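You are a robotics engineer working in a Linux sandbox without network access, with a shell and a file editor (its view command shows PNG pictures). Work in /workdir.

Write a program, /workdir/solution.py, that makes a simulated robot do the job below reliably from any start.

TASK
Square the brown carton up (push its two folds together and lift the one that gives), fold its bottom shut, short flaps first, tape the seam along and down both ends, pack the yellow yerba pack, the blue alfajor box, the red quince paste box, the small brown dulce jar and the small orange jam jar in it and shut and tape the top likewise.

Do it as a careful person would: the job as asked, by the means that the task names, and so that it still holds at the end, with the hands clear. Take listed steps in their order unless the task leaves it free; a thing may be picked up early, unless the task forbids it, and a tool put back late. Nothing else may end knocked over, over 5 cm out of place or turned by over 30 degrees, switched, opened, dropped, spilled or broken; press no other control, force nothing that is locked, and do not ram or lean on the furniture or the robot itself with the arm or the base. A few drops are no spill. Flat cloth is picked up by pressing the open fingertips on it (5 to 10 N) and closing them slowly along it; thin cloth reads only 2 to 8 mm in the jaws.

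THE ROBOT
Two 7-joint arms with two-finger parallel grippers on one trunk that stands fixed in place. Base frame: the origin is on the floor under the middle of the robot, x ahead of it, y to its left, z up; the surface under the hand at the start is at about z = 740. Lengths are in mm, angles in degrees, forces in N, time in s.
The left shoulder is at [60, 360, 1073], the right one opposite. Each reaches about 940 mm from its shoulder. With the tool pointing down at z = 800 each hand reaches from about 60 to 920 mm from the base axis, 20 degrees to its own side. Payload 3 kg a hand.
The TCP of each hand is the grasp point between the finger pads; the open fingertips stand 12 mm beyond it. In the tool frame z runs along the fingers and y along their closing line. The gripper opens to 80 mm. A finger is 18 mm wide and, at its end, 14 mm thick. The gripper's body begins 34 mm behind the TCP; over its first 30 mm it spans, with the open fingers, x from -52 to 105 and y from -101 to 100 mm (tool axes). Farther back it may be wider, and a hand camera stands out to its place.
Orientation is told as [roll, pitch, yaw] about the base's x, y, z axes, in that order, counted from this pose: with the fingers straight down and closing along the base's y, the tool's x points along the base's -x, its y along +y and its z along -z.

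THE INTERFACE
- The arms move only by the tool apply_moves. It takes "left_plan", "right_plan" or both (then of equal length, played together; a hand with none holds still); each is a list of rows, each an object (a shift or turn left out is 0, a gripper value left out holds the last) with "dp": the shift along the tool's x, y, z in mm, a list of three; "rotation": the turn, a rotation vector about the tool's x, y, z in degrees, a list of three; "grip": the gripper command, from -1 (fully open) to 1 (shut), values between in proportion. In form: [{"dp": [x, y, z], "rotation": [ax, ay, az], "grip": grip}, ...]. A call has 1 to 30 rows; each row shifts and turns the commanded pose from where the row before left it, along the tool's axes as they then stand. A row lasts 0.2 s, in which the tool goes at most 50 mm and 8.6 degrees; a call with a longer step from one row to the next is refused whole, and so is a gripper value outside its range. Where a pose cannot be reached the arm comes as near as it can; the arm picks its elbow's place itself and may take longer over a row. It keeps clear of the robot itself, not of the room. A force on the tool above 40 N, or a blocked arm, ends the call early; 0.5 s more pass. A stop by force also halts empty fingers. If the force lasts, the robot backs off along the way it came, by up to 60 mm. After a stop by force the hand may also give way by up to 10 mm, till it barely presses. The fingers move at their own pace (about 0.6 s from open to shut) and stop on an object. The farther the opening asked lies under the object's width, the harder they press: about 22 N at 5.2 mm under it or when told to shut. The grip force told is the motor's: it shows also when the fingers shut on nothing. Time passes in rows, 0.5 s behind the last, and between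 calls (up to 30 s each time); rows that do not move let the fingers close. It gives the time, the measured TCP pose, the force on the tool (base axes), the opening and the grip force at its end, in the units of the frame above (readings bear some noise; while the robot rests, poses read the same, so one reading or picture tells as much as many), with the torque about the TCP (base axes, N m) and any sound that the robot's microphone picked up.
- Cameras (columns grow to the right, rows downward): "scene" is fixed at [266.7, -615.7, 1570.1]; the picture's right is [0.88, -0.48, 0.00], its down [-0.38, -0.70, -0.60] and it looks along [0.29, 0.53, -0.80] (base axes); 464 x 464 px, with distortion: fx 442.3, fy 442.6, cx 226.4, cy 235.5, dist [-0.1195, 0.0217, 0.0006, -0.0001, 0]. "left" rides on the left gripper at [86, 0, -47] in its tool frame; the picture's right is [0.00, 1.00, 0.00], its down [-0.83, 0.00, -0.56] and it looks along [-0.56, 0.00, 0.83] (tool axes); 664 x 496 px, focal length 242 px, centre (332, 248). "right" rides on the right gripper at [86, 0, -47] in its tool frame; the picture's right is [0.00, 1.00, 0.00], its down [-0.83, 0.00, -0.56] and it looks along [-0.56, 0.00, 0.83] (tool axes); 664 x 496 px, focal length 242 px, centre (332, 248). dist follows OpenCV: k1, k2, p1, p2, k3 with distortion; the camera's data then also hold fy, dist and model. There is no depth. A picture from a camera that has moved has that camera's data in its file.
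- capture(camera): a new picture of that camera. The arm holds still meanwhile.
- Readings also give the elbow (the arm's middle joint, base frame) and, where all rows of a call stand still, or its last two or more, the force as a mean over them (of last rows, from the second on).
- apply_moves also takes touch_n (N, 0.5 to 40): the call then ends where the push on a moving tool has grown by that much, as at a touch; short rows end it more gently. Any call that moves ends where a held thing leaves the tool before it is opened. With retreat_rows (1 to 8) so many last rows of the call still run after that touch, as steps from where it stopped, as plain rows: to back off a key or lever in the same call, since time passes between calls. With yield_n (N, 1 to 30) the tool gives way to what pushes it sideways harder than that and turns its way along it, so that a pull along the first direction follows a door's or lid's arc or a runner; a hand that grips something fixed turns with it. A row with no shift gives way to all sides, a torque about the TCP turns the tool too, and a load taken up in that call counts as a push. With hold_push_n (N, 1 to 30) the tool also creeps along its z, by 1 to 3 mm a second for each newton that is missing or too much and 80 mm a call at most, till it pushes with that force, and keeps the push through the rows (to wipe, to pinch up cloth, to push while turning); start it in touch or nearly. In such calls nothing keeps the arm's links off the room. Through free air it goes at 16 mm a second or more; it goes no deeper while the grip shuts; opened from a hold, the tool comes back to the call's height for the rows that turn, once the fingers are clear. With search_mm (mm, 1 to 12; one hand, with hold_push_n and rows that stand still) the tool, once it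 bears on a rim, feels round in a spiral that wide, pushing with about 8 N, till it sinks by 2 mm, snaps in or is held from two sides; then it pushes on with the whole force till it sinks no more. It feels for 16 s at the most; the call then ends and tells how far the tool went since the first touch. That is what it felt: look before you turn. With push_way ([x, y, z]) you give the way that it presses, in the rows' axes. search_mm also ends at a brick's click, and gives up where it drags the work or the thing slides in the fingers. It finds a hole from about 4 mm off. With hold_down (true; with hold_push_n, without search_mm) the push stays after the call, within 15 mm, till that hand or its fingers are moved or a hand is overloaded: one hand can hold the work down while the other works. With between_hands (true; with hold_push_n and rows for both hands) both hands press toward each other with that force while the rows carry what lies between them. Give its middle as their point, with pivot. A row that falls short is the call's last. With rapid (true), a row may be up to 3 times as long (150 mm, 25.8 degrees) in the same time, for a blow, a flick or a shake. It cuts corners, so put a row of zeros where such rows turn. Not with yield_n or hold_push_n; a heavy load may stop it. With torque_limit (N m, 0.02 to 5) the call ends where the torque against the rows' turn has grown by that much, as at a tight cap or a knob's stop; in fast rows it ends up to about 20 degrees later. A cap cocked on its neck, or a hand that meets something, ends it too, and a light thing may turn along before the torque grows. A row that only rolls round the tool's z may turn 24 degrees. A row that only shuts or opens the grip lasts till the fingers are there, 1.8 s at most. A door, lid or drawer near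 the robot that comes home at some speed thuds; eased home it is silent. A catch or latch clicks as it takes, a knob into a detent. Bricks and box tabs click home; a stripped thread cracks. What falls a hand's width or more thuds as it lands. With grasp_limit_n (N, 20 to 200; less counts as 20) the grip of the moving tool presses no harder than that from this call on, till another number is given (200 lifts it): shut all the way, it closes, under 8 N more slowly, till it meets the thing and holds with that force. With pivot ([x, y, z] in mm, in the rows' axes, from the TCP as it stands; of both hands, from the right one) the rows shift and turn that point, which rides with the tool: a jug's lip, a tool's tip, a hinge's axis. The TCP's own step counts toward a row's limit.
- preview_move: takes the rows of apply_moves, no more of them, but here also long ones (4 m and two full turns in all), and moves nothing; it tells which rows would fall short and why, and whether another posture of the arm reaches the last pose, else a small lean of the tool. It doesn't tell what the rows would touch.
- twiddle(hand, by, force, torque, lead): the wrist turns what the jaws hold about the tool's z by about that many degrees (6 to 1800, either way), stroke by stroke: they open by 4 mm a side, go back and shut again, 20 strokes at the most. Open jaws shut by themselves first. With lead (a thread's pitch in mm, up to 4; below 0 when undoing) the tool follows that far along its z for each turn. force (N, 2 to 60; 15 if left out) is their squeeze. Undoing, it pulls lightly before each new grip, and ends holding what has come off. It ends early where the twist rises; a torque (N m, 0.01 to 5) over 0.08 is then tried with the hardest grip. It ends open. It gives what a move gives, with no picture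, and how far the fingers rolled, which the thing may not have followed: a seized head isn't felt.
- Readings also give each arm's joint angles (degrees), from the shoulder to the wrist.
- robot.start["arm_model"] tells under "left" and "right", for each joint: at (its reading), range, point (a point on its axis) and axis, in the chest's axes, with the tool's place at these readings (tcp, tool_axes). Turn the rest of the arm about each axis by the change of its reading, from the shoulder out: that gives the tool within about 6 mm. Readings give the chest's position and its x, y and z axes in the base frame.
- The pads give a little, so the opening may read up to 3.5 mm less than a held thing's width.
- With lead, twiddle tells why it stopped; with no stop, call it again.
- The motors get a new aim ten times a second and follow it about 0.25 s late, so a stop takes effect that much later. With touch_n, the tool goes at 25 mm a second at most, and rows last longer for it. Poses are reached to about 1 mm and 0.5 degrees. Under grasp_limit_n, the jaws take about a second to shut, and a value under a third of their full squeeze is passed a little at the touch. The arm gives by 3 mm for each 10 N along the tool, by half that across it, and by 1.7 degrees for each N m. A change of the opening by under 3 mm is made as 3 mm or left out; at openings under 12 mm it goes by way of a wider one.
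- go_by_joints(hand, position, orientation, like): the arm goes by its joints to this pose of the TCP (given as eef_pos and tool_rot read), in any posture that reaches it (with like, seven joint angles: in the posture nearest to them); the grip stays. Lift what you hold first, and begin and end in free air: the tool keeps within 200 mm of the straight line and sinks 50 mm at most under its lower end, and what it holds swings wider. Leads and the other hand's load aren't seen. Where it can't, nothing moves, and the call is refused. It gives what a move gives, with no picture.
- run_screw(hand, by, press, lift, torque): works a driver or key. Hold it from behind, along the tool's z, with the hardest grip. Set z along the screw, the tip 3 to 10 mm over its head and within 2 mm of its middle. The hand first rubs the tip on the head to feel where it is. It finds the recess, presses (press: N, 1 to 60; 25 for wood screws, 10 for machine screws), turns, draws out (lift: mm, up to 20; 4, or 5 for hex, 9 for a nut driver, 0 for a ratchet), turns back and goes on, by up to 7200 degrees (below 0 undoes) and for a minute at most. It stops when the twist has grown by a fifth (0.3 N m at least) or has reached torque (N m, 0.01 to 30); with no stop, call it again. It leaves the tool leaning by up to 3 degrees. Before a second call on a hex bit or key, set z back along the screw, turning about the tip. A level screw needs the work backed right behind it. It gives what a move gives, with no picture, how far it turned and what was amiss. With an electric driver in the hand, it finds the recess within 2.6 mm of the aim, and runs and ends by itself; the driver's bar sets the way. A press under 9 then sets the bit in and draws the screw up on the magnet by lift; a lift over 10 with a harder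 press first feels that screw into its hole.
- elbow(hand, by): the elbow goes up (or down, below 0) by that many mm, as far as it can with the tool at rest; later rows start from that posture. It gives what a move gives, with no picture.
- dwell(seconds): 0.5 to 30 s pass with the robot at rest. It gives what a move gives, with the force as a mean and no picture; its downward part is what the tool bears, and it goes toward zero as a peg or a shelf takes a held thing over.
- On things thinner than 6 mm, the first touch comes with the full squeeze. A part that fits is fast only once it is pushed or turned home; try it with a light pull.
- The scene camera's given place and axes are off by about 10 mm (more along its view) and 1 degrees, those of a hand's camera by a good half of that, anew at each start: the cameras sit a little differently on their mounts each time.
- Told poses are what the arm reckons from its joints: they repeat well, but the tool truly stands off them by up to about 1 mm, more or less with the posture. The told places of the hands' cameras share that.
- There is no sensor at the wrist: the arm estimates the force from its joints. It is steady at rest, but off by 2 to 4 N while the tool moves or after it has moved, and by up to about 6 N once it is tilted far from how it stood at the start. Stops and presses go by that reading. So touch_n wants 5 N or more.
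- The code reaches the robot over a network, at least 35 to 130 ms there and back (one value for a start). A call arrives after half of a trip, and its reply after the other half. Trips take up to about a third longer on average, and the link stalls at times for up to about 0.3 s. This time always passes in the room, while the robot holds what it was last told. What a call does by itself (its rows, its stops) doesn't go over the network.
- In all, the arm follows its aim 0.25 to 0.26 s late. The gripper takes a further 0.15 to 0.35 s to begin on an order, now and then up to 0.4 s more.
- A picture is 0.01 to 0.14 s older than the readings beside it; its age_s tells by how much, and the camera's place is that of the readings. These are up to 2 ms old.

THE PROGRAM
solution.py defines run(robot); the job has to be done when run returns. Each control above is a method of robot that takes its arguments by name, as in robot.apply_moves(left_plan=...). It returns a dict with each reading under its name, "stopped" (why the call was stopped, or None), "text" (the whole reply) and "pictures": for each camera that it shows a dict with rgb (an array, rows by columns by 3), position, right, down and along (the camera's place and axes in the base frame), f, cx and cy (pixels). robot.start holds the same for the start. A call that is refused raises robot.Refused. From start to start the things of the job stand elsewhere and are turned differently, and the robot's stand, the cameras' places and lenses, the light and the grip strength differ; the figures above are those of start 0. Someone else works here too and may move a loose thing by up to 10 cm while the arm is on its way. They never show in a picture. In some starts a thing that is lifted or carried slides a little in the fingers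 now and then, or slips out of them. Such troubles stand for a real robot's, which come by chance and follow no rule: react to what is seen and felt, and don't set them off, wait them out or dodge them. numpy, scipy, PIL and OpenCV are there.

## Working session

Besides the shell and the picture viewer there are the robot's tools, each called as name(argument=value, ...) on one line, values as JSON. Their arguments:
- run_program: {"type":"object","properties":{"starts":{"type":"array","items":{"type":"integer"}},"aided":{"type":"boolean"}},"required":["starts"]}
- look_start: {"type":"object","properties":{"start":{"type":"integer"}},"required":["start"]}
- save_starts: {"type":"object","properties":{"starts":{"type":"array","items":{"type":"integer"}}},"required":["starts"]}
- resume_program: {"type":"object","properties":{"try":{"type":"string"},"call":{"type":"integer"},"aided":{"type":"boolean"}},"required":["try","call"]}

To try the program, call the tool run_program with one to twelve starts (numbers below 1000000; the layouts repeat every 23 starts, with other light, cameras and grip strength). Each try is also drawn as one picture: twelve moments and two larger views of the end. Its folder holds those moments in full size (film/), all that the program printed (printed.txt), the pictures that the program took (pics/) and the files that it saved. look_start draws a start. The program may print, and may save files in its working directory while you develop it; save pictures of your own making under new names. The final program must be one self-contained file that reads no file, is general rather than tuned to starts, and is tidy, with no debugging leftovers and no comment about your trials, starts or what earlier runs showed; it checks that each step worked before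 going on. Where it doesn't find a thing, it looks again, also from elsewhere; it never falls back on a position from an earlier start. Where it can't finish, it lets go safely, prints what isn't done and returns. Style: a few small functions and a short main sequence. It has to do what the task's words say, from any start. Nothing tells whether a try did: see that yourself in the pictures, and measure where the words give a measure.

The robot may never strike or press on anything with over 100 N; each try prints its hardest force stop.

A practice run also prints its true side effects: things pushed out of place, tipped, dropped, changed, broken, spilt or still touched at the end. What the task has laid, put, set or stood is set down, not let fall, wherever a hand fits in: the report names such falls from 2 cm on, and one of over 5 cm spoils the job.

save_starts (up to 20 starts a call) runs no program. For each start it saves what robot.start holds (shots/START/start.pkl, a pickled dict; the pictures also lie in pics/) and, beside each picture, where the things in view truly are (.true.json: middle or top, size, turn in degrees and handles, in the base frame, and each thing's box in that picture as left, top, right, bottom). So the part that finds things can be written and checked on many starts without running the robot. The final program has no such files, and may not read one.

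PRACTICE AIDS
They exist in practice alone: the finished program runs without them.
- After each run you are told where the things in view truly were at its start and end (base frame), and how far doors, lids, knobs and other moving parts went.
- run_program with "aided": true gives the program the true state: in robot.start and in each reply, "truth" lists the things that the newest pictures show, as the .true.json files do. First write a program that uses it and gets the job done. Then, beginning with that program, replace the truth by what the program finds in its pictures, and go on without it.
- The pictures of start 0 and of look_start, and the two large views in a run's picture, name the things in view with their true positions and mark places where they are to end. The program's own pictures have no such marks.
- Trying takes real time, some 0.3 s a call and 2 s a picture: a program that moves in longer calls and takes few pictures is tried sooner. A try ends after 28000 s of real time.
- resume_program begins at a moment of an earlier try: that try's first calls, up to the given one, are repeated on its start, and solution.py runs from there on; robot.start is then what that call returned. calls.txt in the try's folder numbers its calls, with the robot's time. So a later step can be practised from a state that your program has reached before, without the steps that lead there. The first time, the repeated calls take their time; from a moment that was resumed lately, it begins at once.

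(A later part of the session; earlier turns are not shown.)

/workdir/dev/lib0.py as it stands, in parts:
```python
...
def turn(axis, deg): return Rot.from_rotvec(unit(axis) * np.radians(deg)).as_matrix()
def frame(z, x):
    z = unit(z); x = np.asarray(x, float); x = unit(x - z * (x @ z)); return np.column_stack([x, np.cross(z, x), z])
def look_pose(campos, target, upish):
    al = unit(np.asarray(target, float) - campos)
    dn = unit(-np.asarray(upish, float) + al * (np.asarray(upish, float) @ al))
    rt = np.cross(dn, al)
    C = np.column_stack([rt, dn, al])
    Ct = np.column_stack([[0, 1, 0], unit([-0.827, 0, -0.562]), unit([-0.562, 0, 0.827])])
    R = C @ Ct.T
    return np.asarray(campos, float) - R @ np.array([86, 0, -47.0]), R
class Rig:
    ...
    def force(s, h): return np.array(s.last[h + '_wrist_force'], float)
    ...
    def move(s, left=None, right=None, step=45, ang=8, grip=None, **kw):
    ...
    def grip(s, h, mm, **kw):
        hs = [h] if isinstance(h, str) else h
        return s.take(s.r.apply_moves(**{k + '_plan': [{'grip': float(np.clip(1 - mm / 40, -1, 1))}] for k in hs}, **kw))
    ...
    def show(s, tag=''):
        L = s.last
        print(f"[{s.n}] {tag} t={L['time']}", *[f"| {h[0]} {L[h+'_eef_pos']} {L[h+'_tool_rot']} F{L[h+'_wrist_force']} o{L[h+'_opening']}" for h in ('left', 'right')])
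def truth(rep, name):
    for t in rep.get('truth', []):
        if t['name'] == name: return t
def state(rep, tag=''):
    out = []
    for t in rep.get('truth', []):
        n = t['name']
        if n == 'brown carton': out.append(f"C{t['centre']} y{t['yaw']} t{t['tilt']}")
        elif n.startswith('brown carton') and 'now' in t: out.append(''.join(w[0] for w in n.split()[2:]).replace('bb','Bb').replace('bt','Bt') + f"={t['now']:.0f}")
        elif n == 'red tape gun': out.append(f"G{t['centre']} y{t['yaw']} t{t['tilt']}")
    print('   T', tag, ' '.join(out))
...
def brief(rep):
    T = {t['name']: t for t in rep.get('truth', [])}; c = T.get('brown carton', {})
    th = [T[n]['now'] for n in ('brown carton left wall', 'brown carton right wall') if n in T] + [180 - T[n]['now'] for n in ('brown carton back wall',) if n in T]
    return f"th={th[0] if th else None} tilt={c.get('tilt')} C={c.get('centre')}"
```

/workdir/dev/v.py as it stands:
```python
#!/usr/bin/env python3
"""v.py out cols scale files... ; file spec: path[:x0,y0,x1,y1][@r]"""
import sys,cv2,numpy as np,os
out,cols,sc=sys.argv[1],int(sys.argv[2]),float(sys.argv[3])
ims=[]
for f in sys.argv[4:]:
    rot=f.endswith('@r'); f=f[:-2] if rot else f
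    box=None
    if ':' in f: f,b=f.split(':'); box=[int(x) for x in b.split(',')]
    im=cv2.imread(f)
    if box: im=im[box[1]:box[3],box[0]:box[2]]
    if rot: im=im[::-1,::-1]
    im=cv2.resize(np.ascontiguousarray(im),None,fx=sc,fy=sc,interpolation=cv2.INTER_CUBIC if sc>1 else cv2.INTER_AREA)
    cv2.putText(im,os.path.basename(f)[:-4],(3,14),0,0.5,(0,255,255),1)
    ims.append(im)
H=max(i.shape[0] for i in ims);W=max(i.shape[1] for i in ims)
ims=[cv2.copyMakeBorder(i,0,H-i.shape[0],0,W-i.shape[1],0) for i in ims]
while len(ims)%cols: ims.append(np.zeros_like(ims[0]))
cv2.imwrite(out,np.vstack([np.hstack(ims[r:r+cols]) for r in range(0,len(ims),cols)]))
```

run_program(starts=[2,25,48], aided=true)

```text
start 2: the program ran to its end; ended at 11 s after 11 calls; force stops 0; side effects: encomienda is still touched; encomienda right is still touched; encomienda back is still touched; encomienda left is still touched; picture: runs/009_start2/film.png
truly, at the start (base frame, mm): brown carton middle [560.0, -235.0, 742.0], turned -90.0 degrees; yellow yerba pack middle [721.0, 64.0, 775.0], turned -112.0 degrees; brown carton inside top [515.0, -235.0, 823.0], turned -90.0 degrees; blue alfajor box middle [806.0, 29.0, 771.0], turned -112.0 degrees; red quince paste box middle [596.0, 115.0, 767.0], turned -112.0 degrees; small brown dulce jar middle [671.0, 140.0, 779.0], turned -112.0 degrees; small orange jam jar middle [632.0, 44.0, 779.0], turned -112.0 degrees; brown carton front bottom flap middle [469.0, -235.0, 742.0], turned to 0.0 degrees (shut 90.0, open 0.0); brown carton left bottom flap middle [473.0, -195.0, 748.0], turned to 0.0 degrees (shut 90.0, open 0.0); brown carton back bottom flap middle [469.0, -395.0, 751.0], turned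 to 0.0 degrees (shut 90.0, open 0.0); brown carton left wall middle [560.0, -195.0, 748.0], turned to 2.0 degrees (shut 90.0, open 0.0); brown carton back wall middle [560.0, -395.0, 751.0], turned to 178.0 degrees (shut 90.0, open 0.0); brown carton front top flap middle [651.0, -235.0, 742.0], turned to 0.0 degrees (shut 90.0, open 0.0); brown carton left top flap middle [647.0, -195.0, 748.0], turned to 0.0 degrees (shut 90.0, open 0.0); brown carton back top flap middle [651.0, -395.0, 751.0], turned to 0.0 degrees (shut 90.0, open 0.0); green parts tray middle [709.0, 69.0, 746.0], turned -112.0 degrees
truly, at the end (base frame, mm): brown carton middle [561.0, -235.0, 742.0], turned -90.0 degrees; yellow yerba pack middle [721.0, 64.0, 775.0], turned -112.0 degrees; brown carton inside top [517.0, -235.0, 823.0], turned -90.0 degrees; blue alfajor box middle [806.0, 29.0, 771.0], turned -112.0 degrees; red quince paste box middle [596.0, 115.0, 767.0], turned -112.0 degrees; small brown dulce jar middle [671.0, 140.0, 779.0], turned -112.0 degrees; small orange jam jar middle [632.0, 44.0, 779.0], turned -112.0 degrees; brown carton left wall middle [561.0, -195.0, 754.0], turned to 6.4 degrees (shut 90.0, open 0.0); red tape gun middle [580.0, -635.0, 769.0], turned 0.0 degrees; brown carton left top flap middle [649.0, -195.0, 754.0], turned to 0.0 degrees (shut 90.0, open 0.0); brown carton left bottom flap middle [474.0, -195.0, 754.0], turned to 0.0 degrees (shut 90.0, open 0.0); brown carton back wall middle [561.0, -394.0, 763.0], turned to 173.6 degrees (shut 90.0, open 0.0); brown carton back bottom flap middle [470.0, -394.0, 763.0], turned to 0.0 degrees (shut 90.0, open 0.0); brown carton front top flap middle [653.0, -236.0, 742.0], turned to 0.0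 degrees (shut 90.0, open 0.0); brown carton back top flap middle [652.0, -395.0, 763.0], turned to 0.0 degrees (shut 90.0, open 0.0); brown carton front bottom flap middle [470.0, -235.0, 742.0], turned to 0.0 degrees (shut 90.0, open 0.0)
truly, parts that move: brown carton front bottom flap turns from 90 (shut) to 0 (open) degrees: 0 at the start, 0 to 0 on the way, 0 at the end; brown carton left bottom flap turns from 90 (shut) to 0 (open) degrees: 0 at the start, 0 to 0 on the way, 0 at the end; brown carton back bottom flap turns from 90 (shut) to 0 (open) degrees: 0 at the start, 0 to 0 on the way, 0 at the end; brown carton left wall turns from 90 (shut) to 0 (open) degrees: 2 at the start, 2 to 6.4 on the way, 6.4 at the end; brown carton back wall turns from 90 (shut) to 0 (open) degrees: 178 at the start, 173.6 to 178 on the way, 173.6 at the end; brown carton front top flap turns from 90 (shut) to 0 (open) degrees: 0 at the start, 0 to 0 on the way, 0 at the end; brown carton left top flap turns from 90 (shut) to 0 (open) degrees: 0 at the start, 0 to 0 on the way, 0 at the end; brown carton back top flap turns from 90 (shut) to 0 (open) degrees: 0 at the start, 0 to 0 on the way, 0 at the end
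1 2 [-0.4  3.3  1.8] [ 0.5 -3.9 -0.2] th=2.0 tilt=0 C=[560.0, -235.0, 742.0]
1 3 [-1.4  6.1  4. ] [-0.9 -5.2 -0.5] th=2.0 tilt=1 C=[560.0, -235.0, 743.0]
1 4 [-1.4  7.9  4.3] [-0.2 -7.  -1. ] th=2.0 tilt=2 C=[560.0, -235.0, 745.0]
1 5 [-2.1  9.   4.7] [-1.1 -9.1 -1.5] th=2.0 tilt=2 C=[561.0, -235.0, 745.0]
1 6 [-2.3 10.9  5.1] [-1.1 -9.5 -0.8] th=4.4 tilt=1 C=[561.0, -235.0, 743.0]
1 7 [-3.2 13.6  6.7] [ -0.2 -12.3  -1. ] th=6.4 tilt=0 C=[561.0, -235.0, 742.0]

start 25: the program ran to its end; ended at 10 s after 10 calls; force stops 1, the hardest at 56 N; side effects: encomienda is still touched; encomienda back is still touched; encomienda left is still touched; picture: runs/009_start25/film.png
truly, at the start (base frame, mm): brown carton middle [560.0, -235.0, 742.0], turned -90.0 degrees; yellow yerba pack middle [721.0, 64.0, 775.0], turned -112.0 degrees; brown carton inside top [515.0, -235.0, 823.0], turned -90.0 degrees; blue alfajor box middle [806.0, 29.0, 771.0], turned -112.0 degrees; red quince paste box middle [596.0, 115.0, 767.0], turned -112.0 degrees; small brown dulce jar middle [671.0, 140.0, 779.0], turned -112.0 degrees; small orange jam jar middle [632.0, 44.0, 779.0], turned -112.0 degrees; brown carton left bottom flap middle [473.0, -195.0, 748.0], turned to 0.0 degrees (shut 90.0, open 0.0); brown carton front bottom flap middle [469.0, -235.0, 742.0], turned to 0.0 degrees (shut 90.0, open 0.0); brown carton left wall middle [560.0, -195.0, 748.0], turned to 2.0 degrees (shut 90.0, open 0.0); green parts tray middle [709.0, 69.0, 746.0], turned -112.0 degrees; brown carton back bottom flap middle [469.0, -395.0, 751.0], turned to 0.0 degrees (shut 90.0, open 0.0); brown carton back wall middle [560.0, -395.0, 751.0], turned to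 178.0 degrees (shut 90.0, open 0.0); brown carton left top flap middle [647.0, -195.0, 748.0], turned to 0.0 degrees (shut 90.0, open 0.0); brown carton front top flap middle [651.0, -235.0, 742.0], turned to 0.0 degrees (shut 90.0, open 0.0); brown carton back top flap middle [651.0, -395.0, 751.0], turned to 0.0 degrees (shut 90.0, open 0.0)
truly, at the end (base frame, mm): brown carton middle [559.0, -234.0, 742.0], turned -90.0 degrees; yellow yerba pack middle [721.0, 64.0, 775.0], turned -112.0 degrees; brown carton inside top [515.0, -234.0, 823.0], turned -90.0 degrees; blue alfajor box middle [806.0, 29.0, 771.0], turned -112.0 degrees; red quince paste box middle [596.0, 115.0, 767.0], turned -112.0 degrees; small brown dulce jar middle [671.0, 140.0, 779.0], turned -112.0 degrees; small orange jam jar middle [632.0, 44.0, 779.0], turned -112.0 degrees; brown carton right wall middle [559.0, -434.0, 751.0], turned to 6.4 degrees (shut 90.0, open 0.0); brown carton left wall middle [559.0, -194.0, 755.0], turned to 6.4 degrees (shut 90.0, open 0.0); red tape gun middle [579.0, -635.0, 769.0], turned 0.0 degrees; brown carton left top flap middle [647.0, -194.0, 755.0], turned to 0.0 degrees (shut 90.0, open 0.0); brown carton right top flap middle [646.0, -434.0, 751.0], turned to -0.0 degrees (shut 90.0, open 0.0); brown carton right bottom flap middle [472.0, -434.0, 751.0], turned to -0.0 degrees (shut 90.0, open 0.0); brown carton left bottom flap middle [472.0, -194.0, 755.0], turned to 0.0 degrees (shut 90.0, open 0.0); brown carton back wall middle [559.0, -393.0, 763.0], turned to 173.6 degrees (shut 90.0, open 0.0); brown carton back top flap middle [650.0, -394.0, 763.0], turned to 0.0 degrees (shut 90.0, open 0.0)
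truly, parts that move: brown carton left bottom flap turns from 90 (shut) to 0 (open) degrees: 0 at the start, 0 to 0 on the way, 0 at the end; brown carton front bottom flap turns from 90 (shut) to 0 (open) degrees: 0 at the start, 0 to 0 on the way, 0 at the end; brown carton left wall turns from 90 (shut) to 0 (open) degrees: 2 at the start, 2 to 6.4 on the way, 6.4 at the end; brown carton back bottom flap turns from 90 (shut) to 0 (open) degrees: 0 at the start, 0 to 0 on the way, 0 at the end; brown carton back wall turns from 90 (shut) to 0 (open) degrees: 178 at the start, 173.6 to 178 on the way, 173.6 at the end; brown carton left top flap turns from 90 (shut) to 0 (open) degrees: 0 at the start, 0 to 0 on the way, 0 at the end; brown carton front top flap turns from 90 (shut) to 0 (open) degrees: 0 at the start, 0 to 0 on the way, 0 at the end; brown carton back top flap turns from 90 (shut) to 0 (open) degrees: 0 at the start, 0 to 0 on the way, 0 at the end
  STOP 2 stopped in row 6 (left hand): the force on the tool passed its limit at 56 N (the readings are from after the stop); the commanded pose is now the measured one
0 2 [0.7 8.5 5.3] [ 1.3 -5.9  0.1] th=2.0 tilt=0 C=[560.0, -234.0, 742.0]
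0 3 [ 0.  10.1  6.3] [ 0.4 -8.8 -0.6] th=2.0 tilt=1 C=[559.0, -234.0, 743.0]
0 4 [-0.1 12.7  6.5] [  0.  -10.9  -0.4] th=2.0 tilt=2 C=[559.0, -234.0, 745.0]
0 5 [-0.1 14.7  7.2] [ -0.2 -11.8  -0.7] th=2.0 tilt=2 C=[559.0, -234.0, 745.0]
0 6 [-1.5 16.2  7.8] [  0.8 -13.3  -0.3] th=6.4 tilt=0 C=[559.0, -234.0, 742.0]

start 48: the program ran to its end; ended at 13 s after 14 calls; force stops 0; side effects: encomienda is still touched; encomienda right is still touched; encomienda back is still touched; encomienda left is still touched; picture: runs/009_start48/film.png
truly, at the start (base frame, mm): brown carton middle [560.0, -235.0, 742.0], turned -90.0 degrees; yellow yerba pack middle [721.0, 64.0, 775.0], turned -112.0 degrees; brown carton inside top [515.0, -235.0, 823.0], turned -90.0 degrees; blue alfajor box middle [806.0, 29.0, 771.0], turned -112.0 degrees; red quince paste box middle [596.0, 115.0, 767.0], turned -112.0 degrees; small brown dulce jar middle [671.0, 140.0, 779.0], turned -112.0 degrees; small orange jam jar middle [632.0, 44.0, 779.0], turned -112.0 degrees; brown carton back bottom flap middle [469.0, -395.0, 751.0], turned to 0.0 degrees (shut 90.0, open 0.0); brown carton front bottom flap middle [469.0, -235.0, 742.0], turned to 0.0 degrees (shut 90.0, open 0.0); brown carton left bottom flap middle [473.0, -195.0, 748.0], turned to 0.0 degrees (shut 90.0, open 0.0); brown carton back wall middle [560.0, -395.0, 751.0], turned to 178.0 degrees (shut 90.0, open 0.0); brown carton left wall middle [560.0, -195.0, 748.0], turned to 2.0 degrees (shut 90.0, open 0.0); brown carton back top flap middle [651.0, -395.0, 751.0], turned to 0.0 degrees (shut 90.0, open 0.0); brown carton front top flap middle [651.0, -235.0, 742.0], turned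 to 0.0 degrees (shut 90.0, open 0.0); green parts tray middle [709.0, 69.0, 746.0], turned -112.0 degrees; brown carton left top flap middle [647.0, -195.0, 748.0], turned to 0.0 degrees (shut 90.0, open 0.0)
truly, at the end (base frame, mm): brown carton middle [561.0, -236.0, 742.0], turned -90.0 degrees; yellow yerba pack middle [721.0, 64.0, 775.0], turned -112.0 degrees; brown carton inside top [517.0, -236.0, 823.0], turned -90.0 degrees; blue alfajor box middle [806.0, 29.0, 771.0], turned -112.0 degrees; red quince paste box middle [596.0, 115.0, 767.0], turned -112.0 degrees; small brown dulce jar middle [671.0, 140.0, 779.0], turned -112.0 degrees; small orange jam jar middle [632.0, 44.0, 779.0], turned -112.0 degrees; brown carton left wall middle [561.0, -195.0, 754.0], turned to 5.7 degrees (shut 90.0, open 0.0); red tape gun middle [579.0, -635.0, 769.0], turned 0.0 degrees; brown carton left top flap middle [649.0, -196.0, 754.0], turned to 0.0 degrees (shut 90.0, open 0.0); brown carton left bottom flap middle [474.0, -195.0, 754.0], turned to 0.0 degrees (shut 90.0, open 0.0); brown carton back wall middle [561.0, -395.0, 761.0], turned to 174.3 degrees (shut 90.0, open 0.0); brown carton front top flap middle [653.0, -236.0, 742.0], turned to 0.0 degrees (shut 90.0, open 0.0); brown carton back bottom flap middle [469.0, -395.0, 761.0], turned to 0.0 degrees (shut 90.0, open 0.0); brown carton back top flap middle [652.0, -396.0, 761.0], turned to 0.0 degrees (shut 90.0, open 0.0); brown carton front bottom flap middle [470.0, -236.0, 742.0], turned to 0.0 degrees (shut 90.0, open 0.0)
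truly, parts that move: brown carton back bottom flap turns from 90 (shut) to 0 (open) degrees: 0 at the start, 0 to 0 on the way, 0 at the end; brown carton front bottom flap turns from 90 (shut) to 0 (open) degrees: 0 at the start, 0 to 0 on the way, 0 at the end; brown carton left bottom flap turns from 90 (shut) to 0 (open) degrees: 0 at the start, 0 to 0 on the way, 0 at the end; brown carton back wall turns from 90 (shut) to 0 (open) degrees: 178 at the start, 174.3 to 178 on the way, 174.3 at the end; brown carton left wall turns from 90 (shut) to 0 (open) degrees: 2 at the start, 2 to 5.7 on the way, 5.7 at the end; brown carton back top flap turns from 90 (shut) to 0 (open) degrees: 0 at the start, 0 to 0 on the way, 0 at the end; brown carton front top flap turns from 90 (shut) to 0 (open) degrees: 0 at the start, 0 to 0 on the way, 0 at the end; brown carton left top flap turns from 90 (shut) to 0 (open) degrees: 0 at the start, 0 to 0 on the way, 0 at the end
2 2 [0.1 3.7 3.5] [-1.  -3.9 -0.3] th=2.0 tilt=0 C=[560.0, -236.0, 742.0]
2 3 [0.7 4.3 2.6] [-1.6 -3.8 -0.6] th=2.0 tilt=1 C=[560.0, -236.0, 743.0]
2 4 [1.1 7.5 3.5] [-1.9 -6.  -1.3] th=2.0 tilt=2 C=[561.0, -236.0, 745.0]
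2 5 [-1.5 11.7  6.6] [ -1.7 -10.5  -0.7] th=2.0 tilt=2 C=[561.0, -236.0, 745.0]
2 6 [-0.7 12.8  5.2] [ -1.5 -12.   -0.7] th=2.0 tilt=2 C=[561.0, -236.0, 745.0]
2 7 [-0.7 12.8  5.3] [ -1.4 -13.2  -0.6] th=2.0 tilt=2 C=[561.0, -236.0, 745.0]
2 8 [-1.  16.1  6.4] [ -0.9 -15.9  -0.3] th=2.0 tilt=2 C=[561.0, -236.0, 745.0]
2 9 [-1.1 17.8  7. ] [ -1.  -17.5   0.1] th=2.6 tilt=1 C=[561.0, -236.0, 744.0]
2 10 [-2.1 21.1  8.3] [ -1.1 -20.6   0.7] th=5.7 tilt=0 C=[561.0, -236.0, 742.0]
```

```bash
cd /workdir; cat > dev/e5.py <<'E'
def run(robot):
    g = Rig(robot)
    t = truth(robot.start, 'brown carton'); C = np.array([*t['centre'][:2], 740.]); a = np.radians(t['yaw'])
    u = np.array([np.cos(a), np.sin(a), 0]); v = np.cross(Z, u)
    def tipL(uu, z, lean=0):
        R = turn(v, -lean) @ frame(-Z, -u); return (C + u * uu + Z * z - R @ np.array([-9, 0, 7.]), R)
    def tipR(uu, z, lean=0):
        R = turn(v, lean) @ frame(-Z, u); return (C + u * uu + Z * z - R @ np.array([-9, 0, 7.]), R)
    g.move(left=tipL(-135, 120), right=tipR(295, 120, -14), grip=-0.25)
    g.move(left=tipL(-130, 20, 5), right=tipR(292, 20, -14), step=30)
    g.move(left=tipL(-130, 8, 5), right=tipR(292, 7, -14), step=4); g.show()
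    state(robot.capture(camera='right'))
    rep = g.move(left=tipL(-117, 8, 5), right=tipR(277, 7, -14), step=5)
    rep = g.move(left=tipL(-111, 8, 5), right=tipR(271, 19, -14), step=3); g.show(); print(brief(rep))
    def conf(th, tilt):
        r = np.radians(th); b = np.radians(tilt)
        B = np.array([120., 3.5]); A = B + 240 * np.array([-np.cos(b), np.sin(b)]); Cc = B + 160 * np.array([np.cos(r - b), np.sin(r - b)])
        return A, Cc
    for th, tilt, ll, lr, sq in ((15, 0, 5, -10, 5), (30, 0, 5, -5, 2), (45, 3, 8, 0, 0), (60, 12, 15, 5, -1), (75, 22, 28, 15, -2), (90, 30, 38, 25, -2), (105, 35, 42, 30, -3), (118, 38, 45, 35, -3)):
        A, Cc = conf(th, tilt)
        rep = g.move(left=tipL(A[0] + sq, A[1] + 4 * (th < 40), ll), right=tipR(Cc[0] - sq, Cc[1], lr), step=6); print(th, g.force('left'), g.force('right'), brief(rep))
    robot.capture(camera='right'); robot.capture(camera='left'); state(robot.capture(camera='scene'))
    for d in (10, 20, 30, 45, 70):
        rep = g.move(left=tipL(A[0] - d, A[1], ll), right=tipR(Cc[0] + d, Cc[1], lr), step=5); print(d, brief(rep))
    state(robot.capture(camera='scene'))
E
cat dev/lib0.py dev/e5.py > solution.py
```

```text
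(no output)
```

run_program(starts=[2], aided=true)

```text
start 2: the program ran to its end; ended at 32 s after 23 calls; force stops 0; side effects: none; picture: runs/010_start2/film.png
truly, at the start (base frame, mm): brown carton middle [560.0, -235.0, 742.0], turned -90.0 degrees; yellow yerba pack middle [721.0, 64.0, 775.0], turned -112.0 degrees; brown carton inside top [515.0, -235.0, 823.0], turned -90.0 degrees; blue alfajor box middle [806.0, 29.0, 771.0], turned -112.0 degrees; red quince paste box middle [596.0, 115.0, 767.0], turned -112.0 degrees; small brown dulce jar middle [671.0, 140.0, 779.0], turned -112.0 degrees; small orange jam jar middle [632.0, 44.0, 779.0], turned -112.0 degrees; brown carton front bottom flap middle [469.0, -235.0, 742.0], turned to 0.0 degrees (shut 90.0, open 0.0); brown carton left bottom flap middle [473.0, -195.0, 748.0], turned to 0.0 degrees (shut 90.0, open 0.0); brown carton back bottom flap middle [469.0, -395.0, 751.0], turned to 0.0 degrees (shut 90.0, open 0.0); brown carton left wall middle [560.0, -195.0, 748.0], turned to 2.0 degrees (shut 90.0, open 0.0); brown carton back wall middle [560.0, -395.0, 751.0], turned to 178.0 degrees (shut 90.0, open 0.0); brown carton front top flap middle [651.0, -235.0, 742.0], turned to 0.0 degrees (shut 90.0, open 0.0); brown carton left top flap middle [647.0, -195.0, 748.0], turned to 0.0 degrees (shut 90.0, open 0.0); brown carton back top flap middle [651.0, -395.0, 751.0], turned to 0.0 degrees (shut 90.0, open 0.0); green parts tray middle [709.0, 69.0, 746.0], turned -112.0 degrees
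truly, at the end (base frame, mm): brown carton middle [560.0, -202.0, 742.0], turned -90.0 degrees; yellow yerba pack middle [721.0, 64.0, 775.0], turned -112.0 degrees; brown carton inside top [515.0, -202.0, 824.0], turned -90.0 degrees; blue alfajor box middle [806.0, 29.0, 771.0], turned -112.0 degrees; brown carton left wall middle [560.0, -138.0, 801.0], turned to 44.7 degrees (shut 90.0, open 0.0); brown carton right wall middle [560.0, -381.0, 799.0], turned to 44.7 degrees (shut 90.0, open 0.0); brown carton left top flap middle [647.0, -138.0, 801.0], turned to 0.2 degrees (shut 90.0, open 0.0); brown carton left bottom flap middle [473.0, -138.0, 801.0], turned to 0.2 degrees (shut 90.0, open 0.0); brown carton back wall middle [560.0, -316.0, 858.0], turned to 135.3 degrees (shut 90.0, open 0.0); brown carton right bottom flap middle [473.0, -381.0, 799.0], turned to 0.0 degrees (shut 90.0, open 0.0); brown carton right top flap middle [648.0, -380.0, 799.0], turned to 0.0 degrees (shut 90.0, open 0.0); brown carton back bottom flap middle [469.0, -316.0, 858.0], turned to 0.1 degrees (shut 90.0, open 0.0); brown carton back top flap middle [651.0, -316.0, 858.0], turned to 0.0 degrees (shut 90.0, open 0.0); brown carton front top flap middle [651.0, -202.0, 742.0], turned to -0.0 degrees (shut 90.0, open 0.0); brown carton front bottom flap middle [469.0, -202.0, 742.0], turned to 0.0 degrees (shut 90.0, open 0.0); red tape gun middle [579.0, -635.0, 769.0], turned 0.0 degrees
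truly, parts that move: brown carton front bottom flap turns from 90 (shut) to 0 (open) degrees: 0 at the start, 0 to 0.1 on the way, 0 at the end; brown carton left bottom flap turns from 90 (shut) to 0 (open) degrees: 0 at the start, 0 to 0.2 on the way, 0.2 at the end; brown carton back bottom flap turns from 90 (shut) to 0 (open) degrees: 0 at the start, 0 to 0.1 on the way, 0.1 at the end; brown carton left wall turns from 90 (shut) to 0 (open) degrees: 2 at the start, 2 to 119.1 on the way, 44.7 at the end; brown carton back wall turns from 90 (shut) to 0 (open) degrees: 178 at the start, 60.9 to 178 on the way, 135.3 at the end; brown carton front top flap turns from 90 (shut) to 0 (open) degrees: 0 at the start, 0 to 0.1 on the way, -0 at the end; brown carton left top flap turns from 90 (shut) to 0 (open) degrees: 0 at the start, 0 to 0.2 on the way, 0.2 at the end; brown carton back top flap turns from 90 (shut) to 0 (open) degrees: 0 at the start, 0 to 0 on the way, 0 at the end
[3]  t=7.4 | l [560.0, -95.1, 754.3] [0.2, -4.8, -89.9] F[-2.9, 0.4, 2.1] o50.0 | r [560.4, -534.4, 756.2] [0.1, 14.2, 90.1] F[-0.8, 0.6, 1.8] o50.0
   T  C[560.0, -235.0, 742.0] y-90.0 t0 rw=2 lw=2 G[579.0, -635.0, 769.0] y0.0 t0 rtf=-0 ltf=0 rbf=-0 lbf=0 bw=178 Btf=0
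[5]  t=10.4 | l [562.3, -105.8, 753.4] [-0.1, -4.1, -90.2] F[-3.7, 20.8, 4.1] o50.0 | r [558.9, -522.0, 768.6] [0.1, 14.5, 89.7] F[0.2, -18.5, -0.3] o50.0
th=6.4 tilt=0 C=[561.0, -235.0, 742.0]
15 [-1.7 13.9  3. ] [  1.3 -10.8   0.6] th=15.8 tilt=0 C=[561.0, -235.0, 742.0]
30 [-0.5  8.6  3.6] [ 0.  -6.9 -0.7] th=30.8 tilt=0 C=[560.0, -235.0, 742.0]
45 [ 0.1  3.5 -0.2] [-0.8 -3.9 -1.5] th=43.8 tilt=2 C=[560.0, -235.0, 746.0]
60 [ 0.9  2.  -0.5] [-0.2 -3.1 -0.7] th=59.4 tilt=11 C=[560.0, -237.0, 764.0]
75 [-0.9  2.7 -0.9] [ 0.5 -3.3 -0.5] th=74.6 tilt=21 C=[560.0, -243.0, 785.0]
90 [-0.3  2.2 -0.5] [ 0.5 -2.4  0. ] th=90.5 tilt=29 C=[560.0, -252.0, 800.0]
105 [-0.3  0.6 -1.2] [-0.2 -3.3 -0.4] th=96.8 tilt=22 C=[560.0, -269.0, 832.0]
118 [-0.2  1.9 -0.9] [-0.1 -2.1  0.3] th=119.1 tilt=37 C=[560.0, -260.0, 814.0]
   T  C[560.0, -260.0, 814.0] y-90.0 t37 lw=119 rw=119 ltf=0 rbf=0 lbf=0 rtf=-0 bw=61 ftf=0 Bbf=0 Btf=0 fbf=0
10 th=114.0 tilt=37 C=[560.0, -253.0, 814.0]
20 th=105.6 tilt=36 C=[560.0, -245.0, 815.0]
30 th=97.1 tilt=34 C=[560.0, -237.0, 819.0]
45 th=44.7 tilt=0 C=[560.0, -202.0, 742.0]
70 th=44.7 tilt=0 C=[560.0, -202.0, 742.0]
   T  C[560.0, -202.0, 742.0] y-90.0 t0 lw=45 rw=45 ltf=0 lbf=0 bw=135 rbf=0 rtf=0 Bbf=0 Btf=0 ftf=-0 fbf=0 G[579.0, -635.0, 769.0] y0.0 t0
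```

```bash
cd /workdir; R=$(ls -d runs/* | tail -1); dev/v.py dev/a.png 4 0.7 $(ls $R/pics/*.png | tail -n 4)
```

```text
(no output)
```

View /workdir/dev/a.png

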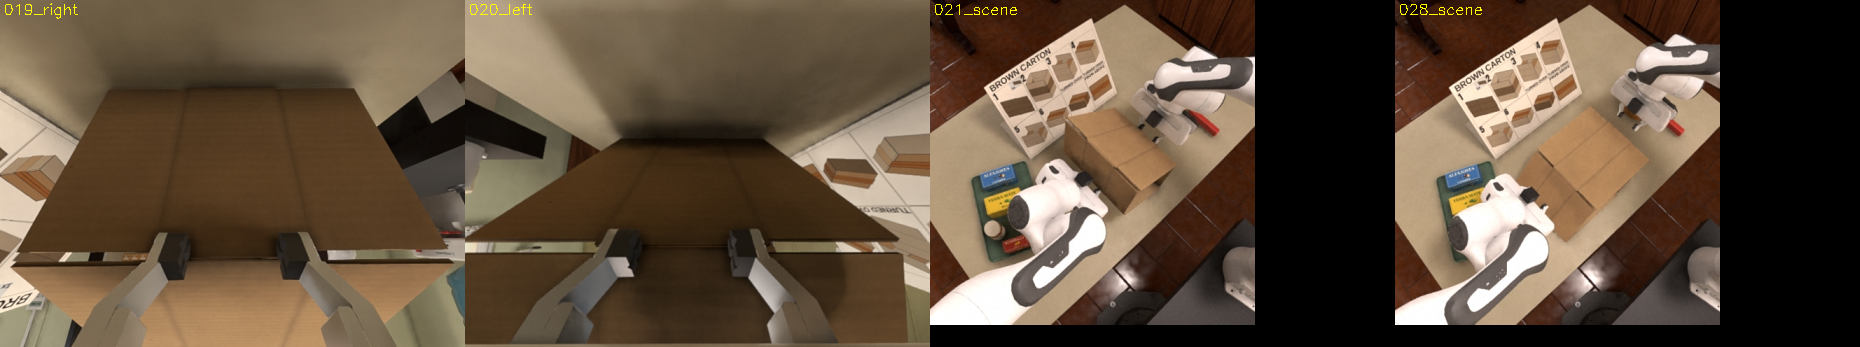

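```bash
cd /workdir; cat runs/010_start2/calls.txt | sed -n '12,18p'; cat > dev/e7.py <<'E'
def run(robot):
    g = Rig(robot)
    C = np.array([560, -235, 740.]); u = np.array([0, -1., 0]); v = np.cross(Z, u)
    def tipL(uu, z, lean=0):
        R = turn(v, -lean) @ frame(-Z, -u); return (C + u * uu + Z * z - R @ np.array([-9, 0, 7.]), R)
    def tipR(uu, z, lean=0):
        R = turn(v, lean) @ frame(-Z, u); return (C + u * uu + Z * z - R @ np.array([-9, 0, 7.]), R)
    def conf(th, tilt):
        r = np.radians(th); b = np.radians(tilt)
        B = np.array([120., 3.5]); A = B + 240 * np.array([-np.cos(b), np.sin(b)]); Cc = B + 160 * np.array([np.cos(r - b), np.sin(r - b)])
        return A, Cc
    def go(L):
        for th, tilt, ll, lr, sq in L:
            A, Cc = conf(th, tilt)
            rep = g.move(left=tipL(A[0] + sq, A[1] + 4 * (tilt < 2), ll), right=tipR(Cc[0] - sq, Cc[1], lr), step=6); print(th, g.force('left'), g.force('right'), brief(rep))
    go([(118, 38, 45, 35, -3), (130, 38, 50, 40, -3)])
    robot.dwell(seconds=10)
    go([(118, 38, 45, 35, -3), (105, 33, 42, 30, -2), (95, 26, 38, 25, -2), (88, 20, 32, 20, -2), (82, 13, 25, 15, -2), (76, 7, 20, 10, -2), (70, 2, 16, 5, -2), (64, 0, 14, 0, -2), (58, 0, 14, 0, -4), (50, 0, 14, 0, -8), (45, 0, 14, 0, -20)])
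    for i in range(3):
        print(brief(robot.dwell(seconds=10)))
    state(robot.capture(camera='scene'))
E
cat dev/lib0.py dev/e7.py > solution.py
```

```text
12 21.9 s apply_moves
13 23.6 s apply_moves
14 25.2 s apply_moves
15 25.3 s capture
16 25.5 s capture
17 25.7 s capture
18 26.7 s apply_moves
```

resume_program(try="runs/010_start2", call=17, aided=true)

```text
start 2: the program ran to its end; ended at 88 s after 18 calls; force stops 0; side effects: none; picture: runs/011_start2/film.png
truly, at the start (base frame, mm): brown carton middle [560.0, -235.0, 742.0], turned -90.0 degrees; yellow yerba pack middle [721.0, 64.0, 775.0], turned -112.0 degrees; brown carton inside top [515.0, -235.0, 823.0], turned -90.0 degrees; blue alfajor box middle [806.0, 29.0, 771.0], turned -112.0 degrees; red quince paste box middle [596.0, 115.0, 767.0], turned -112.0 degrees; small brown dulce jar middle [671.0, 140.0, 779.0], turned -112.0 degrees; small orange jam jar middle [632.0, 44.0, 779.0], turned -112.0 degrees; brown carton front bottom flap middle [469.0, -235.0, 742.0], turned to 0.0 degrees (shut 90.0, open 0.0); brown carton left bottom flap middle [473.0, -195.0, 748.0], turned to 0.0 degrees (shut 90.0, open 0.0); brown carton back bottom flap middle [469.0, -395.0, 751.0], turned to 0.0 degrees (shut 90.0, open 0.0); brown carton left wall middle [560.0, -195.0, 748.0], turned to 2.0 degrees (shut 90.0, open 0.0); brown carton back wall middle [560.0, -395.0, 751.0], turned to 178.0 degrees (shut 90.0, open 0.0); brown carton front top flap middle [651.0, -235.0, 742.0], turned to 0.0 degrees (shut 90.0, open 0.0); brown carton left top flap middle [647.0, -195.0, 748.0], turned to 0.0 degrees (shut 90.0, open 0.0); brown carton back top flap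 middle [651.0, -395.0, 751.0], turned to 0.0 degrees (shut 90.0, open 0.0); green parts tray middle [709.0, 69.0, 746.0], turned -112.0 degrees
truly, at the end (base frame, mm): brown carton middle [559.0, -242.0, 742.0], turned -90.0 degrees; yellow yerba pack middle [721.0, 64.0, 775.0], turned -112.0 degrees; blue alfajor box middle [806.0, 29.0, 771.0], turned -112.0 degrees; red quince paste box middle [596.0, 115.0, 767.0], turned -112.0 degrees; small brown dulce jar middle [671.0, 140.0, 779.0], turned -112.0 degrees; small orange jam jar middle [632.0, 44.0, 779.0], turned -112.0 degrees; brown carton left wall middle [559.0, -147.0, 820.0], turned to 70.3 degrees (shut 90.0, open 0.0); brown carton right wall middle [559.0, -391.0, 818.0], turned to 70.3 degrees (shut 90.0, open 0.0); brown carton left top flap middle [646.0, -147.0, 820.0], turned to 0.0 degrees (shut 90.0, open 0.0); brown carton left bottom flap middle [471.0, -148.0, 820.0], turned to 0.0 degrees (shut 90.0, open 0.0); brown carton right top flap middle [647.0, -391.0, 818.0], turned to 0.0 degrees (shut 90.0, open 0.0); brown carton right bottom flap middle [472.0, -391.0, 818.0], turned to 0.0 degrees (shut 90.0, open 0.0); red tape gun middle [579.0, -635.0, 769.0], turned 0.0 degrees; brown carton front top flap middle [650.0, -242.0, 742.0], turned to 0.0 degrees (shut 90.0, open 0.0); brown carton front bottom flap middle [468.0, -242.0, 742.0], turned to 0.0 degrees (shut 90.0, open 0.0); brown carton back wall middle [559.0, -296.0, 896.0], turned to 109.7 degrees (shut 90.0, open 0.0)
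truly, parts that move: brown carton front bottom flap turns from 90 (shut) to 0 (open) degrees: 0 at the start, 0 to 0.1 on the way, 0 at the end; brown carton left bottom flap turns from 90 (shut) to 0 (open) degrees: 0 at the start, 0 to 0 on the way, 0 at the end; brown carton back bottom flap turns from 90 (shut) to 0 (open) degrees: 0 at the start, 0 to 0.2 on the way, 0.2 at the end; brown carton left wall turns from 90 (shut) to 0 (open) degrees: 2 at the start, 2 to 132 on the way, 70.3 at the end; brown carton back wall turns from 90 (shut) to 0 (open) degrees: 178 at the start, 48 to 178 on the way, 109.7 at the end; brown carton front top flap turns from 90 (shut) to 0 (open) degrees: 0 at the start, 0 to 0.1 on the way, 0 at the end; brown carton left top flap turns from 90 (shut) to 0 (open) degrees: 0 at the start, 0 to 0 on the way, 0 at the end; brown carton back top flap turns from 90 (shut) to 0 (open) degrees: 0 at the start, 0 to 0.1 on the way, 0.1 at the end
118 [-0.3  1.1 -1.3] [-0.9 -1.6  0.7] th=119.4 tilt=37 C=[559.0, -261.0, 814.0]
130 [ 0.3  1.7 -2. ] [-0.7 -3.1  0.9] th=132.0 tilt=38 C=[559.0, -261.0, 815.0]
118 [-2.2  1.2 -0.9] [ 0.  -0.6  2. ] th=119.6 tilt=37 C=[560.0, -262.0, 814.0]
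105 [ 0.4 -2.   0.4] [-0.1  1.4  1. ] th=106.4 tilt=32 C=[559.0, -256.0, 805.0]
95 [ 0.6 -1.4  0. ] [-0.1  1.4  0.9] th=96.3 tilt=25 C=[559.0, -249.0, 792.0]
88 [-0.1  0.6  0. ] [0.2 0.8 1. ] th=80.5 tilt=0 C=[559.0, -242.0, 742.0]
82 [ 0.6 -0.7 -0.5] [0.1 0.  0.2] th=80.5 tilt=0 C=[559.0, -242.0, 742.0]
76 [ 0.  -1.1  1.5] [-0.9  0.   0. ] th=78.0 tilt=0 C=[559.0, -242.0, 742.0]
70 [-0.8  0.6  0. ] [ 0.5 -0.2  2.3] th=72.6 tilt=0 C=[559.0, -242.0, 742.0]
64 [-0.3  0.9  5.9] [0.  0.2 0.4] th=70.3 tilt=0 C=[559.0, -242.0, 742.0]
58 [ 0.9 -1.9  4.7] [0.3 1.7 0.4] th=70.3 tilt=0 C=[559.0, -242.0, 742.0]
50 [-1.4 -2.3  4.3] [0.6 1.1 1.5] th=70.3 tilt=0 C=[559.0, -242.0, 742.0]
45 [-1.7 -4.5  5.2] [0.  1.6 2. ] th=70.3 tilt=0 C=[559.0, -242.0, 742.0]
th=70.3 tilt=0 C=[559.0, -242.0, 742.0]
th=70.3 tilt=0 C=[559.0, -242.0, 742.0]
th=70.3 tilt=0 C=[559.0, -242.0, 742.0]
   T  C[559.0, -242.0, 742.0] y-90.0 t0 lw=70 ltf=0 lbf=0 rbf=0 G[579.0, -635.0, 769.0] y0.0 t0 ftf=0 fbf=0 bw=110
```

```bash
cd /workdir; cat >> dev/lib0.py <<'E'
def gunline(rep):
    t = truth(rep, 'red tape gun')
    return t and f"G{t['centre']} y{t['yaw']} t{t['tilt']} h{t.get('handles')} " + str({k: v for k, v in t.items() if k not in ('name','centre','yaw','tilt','handles','size','foot_top_z')})
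ROLLER = np.array([141.5, -50.5, 0])
E
cat > dev/e8.py <<'E'
def run(robot):
    g = Rig(robot)
    g.move(right=look_pose(np.array([520,-560,1020.]),[540,-560,740],[-1,0,0]))
    t = truth(robot.capture(camera='right'), 'red tape gun'); print(t)
    c = np.array(t['centre']); G = turn(Z, t['yaw'])
    Tg = frame([0, 0, -1], [-1, 0, 0]); pg = np.array([-45, -17, 0.])
    P = c + G @ pg; R = G @ Tg
    g.move(right=(P + Z * 60, R), grip=-0.3)
    g.move(right=(P, R), step=15); g.show()
    rep = g.grip('right', 0); print(rep['right_opening'], rep['right_grip_force'], gunline(rep))
    rep = robot.dwell(seconds=1); print(rep['right_wrist_force'], rep['right_torque'], rep['right_opening'], rep['right_grip_force'])
    for dz in (5, 20, 60, 150):
        rep = g.move(right=(P + Z * dz, R), step=10); print(dz, rep['right_wrist_force'], rep['right_torque'], rep['right_opening'], rep['right_grip_force'], gunline(rep))
    rep = robot.dwell(seconds=5); print(rep['right_wrist_force'], rep['right_torque'], gunline(rep))
    robot.capture(camera='right')
    Gv = np.column_stack([-Z, [0, -1, 0], [-1, 0, 0]])
    rep = g.move(right=[(P + Z * 260, R), (np.array([520, -450, 1060.]), Gv @ Tg)], step=30, ang=6); g.show(); print(gunline(rep), rep['right_joint angles'])
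    rep = robot.dwell(seconds=2); print(rep['right_wrist_force'], rep['right_torque'], gunline(rep))
    g.move(left=look_pose(np.array([560, -150, 900.]), [520, -450, 900], [0, 0, -1]) )
    print(gunline(robot.capture(camera='left')))
    robot.capture(camera='scene')
E
cat dev/lib0.py dev/e8.py > solution.py
```

```text
(no output)
```

run_program(starts=[2], aided=true)

```text
start 2: the program ran to its end; ended at 35 s after 18 calls; force stops 0; side effects: parcel gun is still touched; picture: runs/012_start2/film.png
truly, at the start (base frame, mm): brown carton middle [560.0, -235.0, 742.0], turned -90.0 degrees; yellow yerba pack middle [721.0, 64.0, 775.0], turned -112.0 degrees; brown carton inside top [515.0, -235.0, 823.0], turned -90.0 degrees; blue alfajor box middle [806.0, 29.0, 771.0], turned -112.0 degrees; red quince paste box middle [596.0, 115.0, 767.0], turned -112.0 degrees; small brown dulce jar middle [671.0, 140.0, 779.0], turned -112.0 degrees; small orange jam jar middle [632.0, 44.0, 779.0], turned -112.0 degrees; brown carton front bottom flap middle [469.0, -235.0, 742.0], turned to 0.0 degrees (shut 90.0, open 0.0); brown carton left bottom flap middle [473.0, -195.0, 748.0], turned to 0.0 degrees (shut 90.0, open 0.0); brown carton back bottom flap middle [469.0, -395.0, 751.0], turned to 0.0 degrees (shut 90.0, open 0.0); brown carton left wall middle [560.0, -195.0, 748.0], turned to 2.0 degrees (shut 90.0, open 0.0); brown carton back wall middle [560.0, -395.0, 751.0], turned to 178.0 degrees (shut 90.0, open 0.0); brown carton front top flap middle [651.0, -235.0, 742.0], turned to 0.0 degrees (shut 90.0, open 0.0); brown carton left top flap middle [647.0, -195.0, 748.0], turned to 0.0 degrees (shut 90.0, open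 0.0); brown carton back top flap middle [651.0, -395.0, 751.0], turned to 0.0 degrees (shut 90.0, open 0.0); green parts tray middle [709.0, 69.0, 746.0], turned -112.0 degrees
truly, at the end (base frame, mm): yellow yerba pack middle [721.0, 64.0, 775.0], turned -112.0 degrees; brown carton inside top [515.0, -235.0, 823.0], turned -90.0 degrees; blue alfajor box middle [806.0, 29.0, 771.0], turned -112.0 degrees; red quince paste box middle [596.0, 115.0, 767.0], turned -112.0 degrees; small brown dulce jar middle [671.0, 140.0, 779.0], turned -112.0 degrees; small orange jam jar middle [632.0, 44.0, 779.0], turned -112.0 degrees; red tape gun middle [520.0, -484.0, 1005.0], turned 78.0 degrees; brown carton left bottom flap middle [473.0, -195.0, 748.0], turned to 0.0 degrees (shut 90.0, open 0.0); brown carton front bottom flap middle [469.0, -235.0, 742.0], turned to 0.0 degrees (shut 90.0, open 0.0); brown carton left top flap middle [647.0, -195.0, 748.0], turned to 0.0 degrees (shut 90.0, open 0.0); brown carton front top flap middle [651.0, -235.0, 742.0], turned to 0.0 degrees (shut 90.0, open 0.0); brown carton back wall middle [560.0, -395.0, 751.0], turned to 178.0 degrees (shut 90.0, open 0.0); brown carton back bottom flap middle [469.0, -395.0, 751.0], turned to 0.0 degrees (shut 90.0, open 0.0); brown carton back top flap middle [651.0, -395.0, 751.0], turned to 0.0 degrees (shut 90.0, open 0.0); carton leaflet middle [900.0, -305.0, 873.0], turned -90.0 degrees; green parts tray middle [709.0, 69.0, 746.0], turned -112.0 degrees
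truly, parts that move: brown carton front bottom flap turns from 90 (shut) to 0 (open) degrees: 0 at the start, 0 to 0 on the way, 0 at the end; brown carton left bottom flap turns from 90 (shut) to 0 (open) degrees: 0 at the start, 0 to 0 on the way, 0 at the end; brown carton back bottom flap turns from 90 (shut) to 0 (open) degrees: 0 at the start, 0 to 0 on the way, 0 at the end; brown carton left wall turns from 90 (shut) to 0 (open) degrees: 2 at the start, 2 to 2 on the way, 2 at the end; brown carton back wall turns from 90 (shut) to 0 (open) degrees: 178 at the start, 178 to 178 on the way, 178 at the end; brown carton front top flap turns from 90 (shut) to 0 (open) degrees: 0 at the start, 0 to 0 on the way, 0 at the end; brown carton left top flap turns from 90 (shut) to 0 (open) degrees: 0 at the start, 0 to 0 on the way, 0 at the end; brown carton back top flap turns from 90 (shut) to 0 (open) degrees: 0 at the start, 0 to 0 on the way, 0 at the end
{'name': 'red tape gun', 'centre': [579.0, -635.0, 769.0], 'size': [307.0, 125.0, 58.0], 'yaw': 0.0, 'tilt': 0, 'foot_top_z': [740.0, 798.0], 'handles': [[486.0, -652.0, 769.0]]}
[3]  t=5.4 | l [545.3, 163.2, 1073.6] [0.0, 0.0, -0.1] F[1.2, 0.5, 0.9] o79.9 | r [534.1, -651.4, 769.3] [0.0, 0.1, 0.0] F[-0.1, 1.3, 0.6] o52.2
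21.8 39.8 G[579.0, -634.0, 769.0] y0.0 t0 h[[486.0, -652.0, 769.0]] {}
[-0.5, 1.2, 2.0] [0.21, 0.45, 0.05] 21.8 39.7
5 [-0.6, 0.8, -3.7] [-0.06, 0.33, -0.01] 21.8 39.7 G[580.0, -634.0, 772.0] y0.0 t0 h[[486.0, -651.0, 772.0]] {}
20 [0.5, 0.8, -5.2] [-0.16, 0.42, -0.08] 21.8 40.4 G[579.0, -634.0, 789.0] y0.0 t0 h[[485.0, -652.0, 789.0]] {}
60 [-1.0, 0.3, -4.6] [-0.16, 0.32, -0.02] 21.8 39.7 G[579.0, -634.0, 830.0] y0.0 t1 h[[486.0, -651.0, 829.0]] {}
150 [0.7, 0.6, -4.3] [-0.23, 0.43, 0.04] 21.8 39.6 G[580.0, -635.0, 920.0] y0.0 t0 h[[486.0, -652.0, 919.0]] {}
[1.2, 1.1, -4.6] [-0.25, 0.47, 0.06] G[580.0, -635.0, 920.0] y0.0 t0 h[[486.0, -652.0, 919.0]] {}
  short 10 right 39.2 35.0 [-6.7, -19.9, -6.4, 159.7, -164.0, 46.3, 11.7]
[10]  t=28.1 | l [545.6, 163.0, 1073.5] [0.0, 0.0, -0.1] F[-1.0, -0.4, 1.2] o79.9 | r [522.5, -488.5, 1053.1] [-77.7, 65.4, 77.2] F[-0.6, 2.8, -5.3] o21.8
G[519.0, -484.0, 1005.0] y78.0 t85 h[[518.0, -508.0, 1097.0]] {} [-6.7, -19.9, -6.4, 159.7, -164.0, 46.3, 11.7]
[-0.3, 1.9, -5.1] [-0.18, 0.17, -0.24] G[519.0, -484.0, 1005.0] y78.0 t85 h[[518.0, -508.0, 1097.0]] {}
G[520.0, -484.0, 1005.0] y78.0 t85 h[[518.0, -508.0, 1097.0]] {}
```

```bash
cd /workdir; R=$(ls -d runs/* | tail -1); dev/v.py dev/a.png 3 0.9 $(ls $R/pics/*.png | tail -n 3)
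```

```text
(no output)
```

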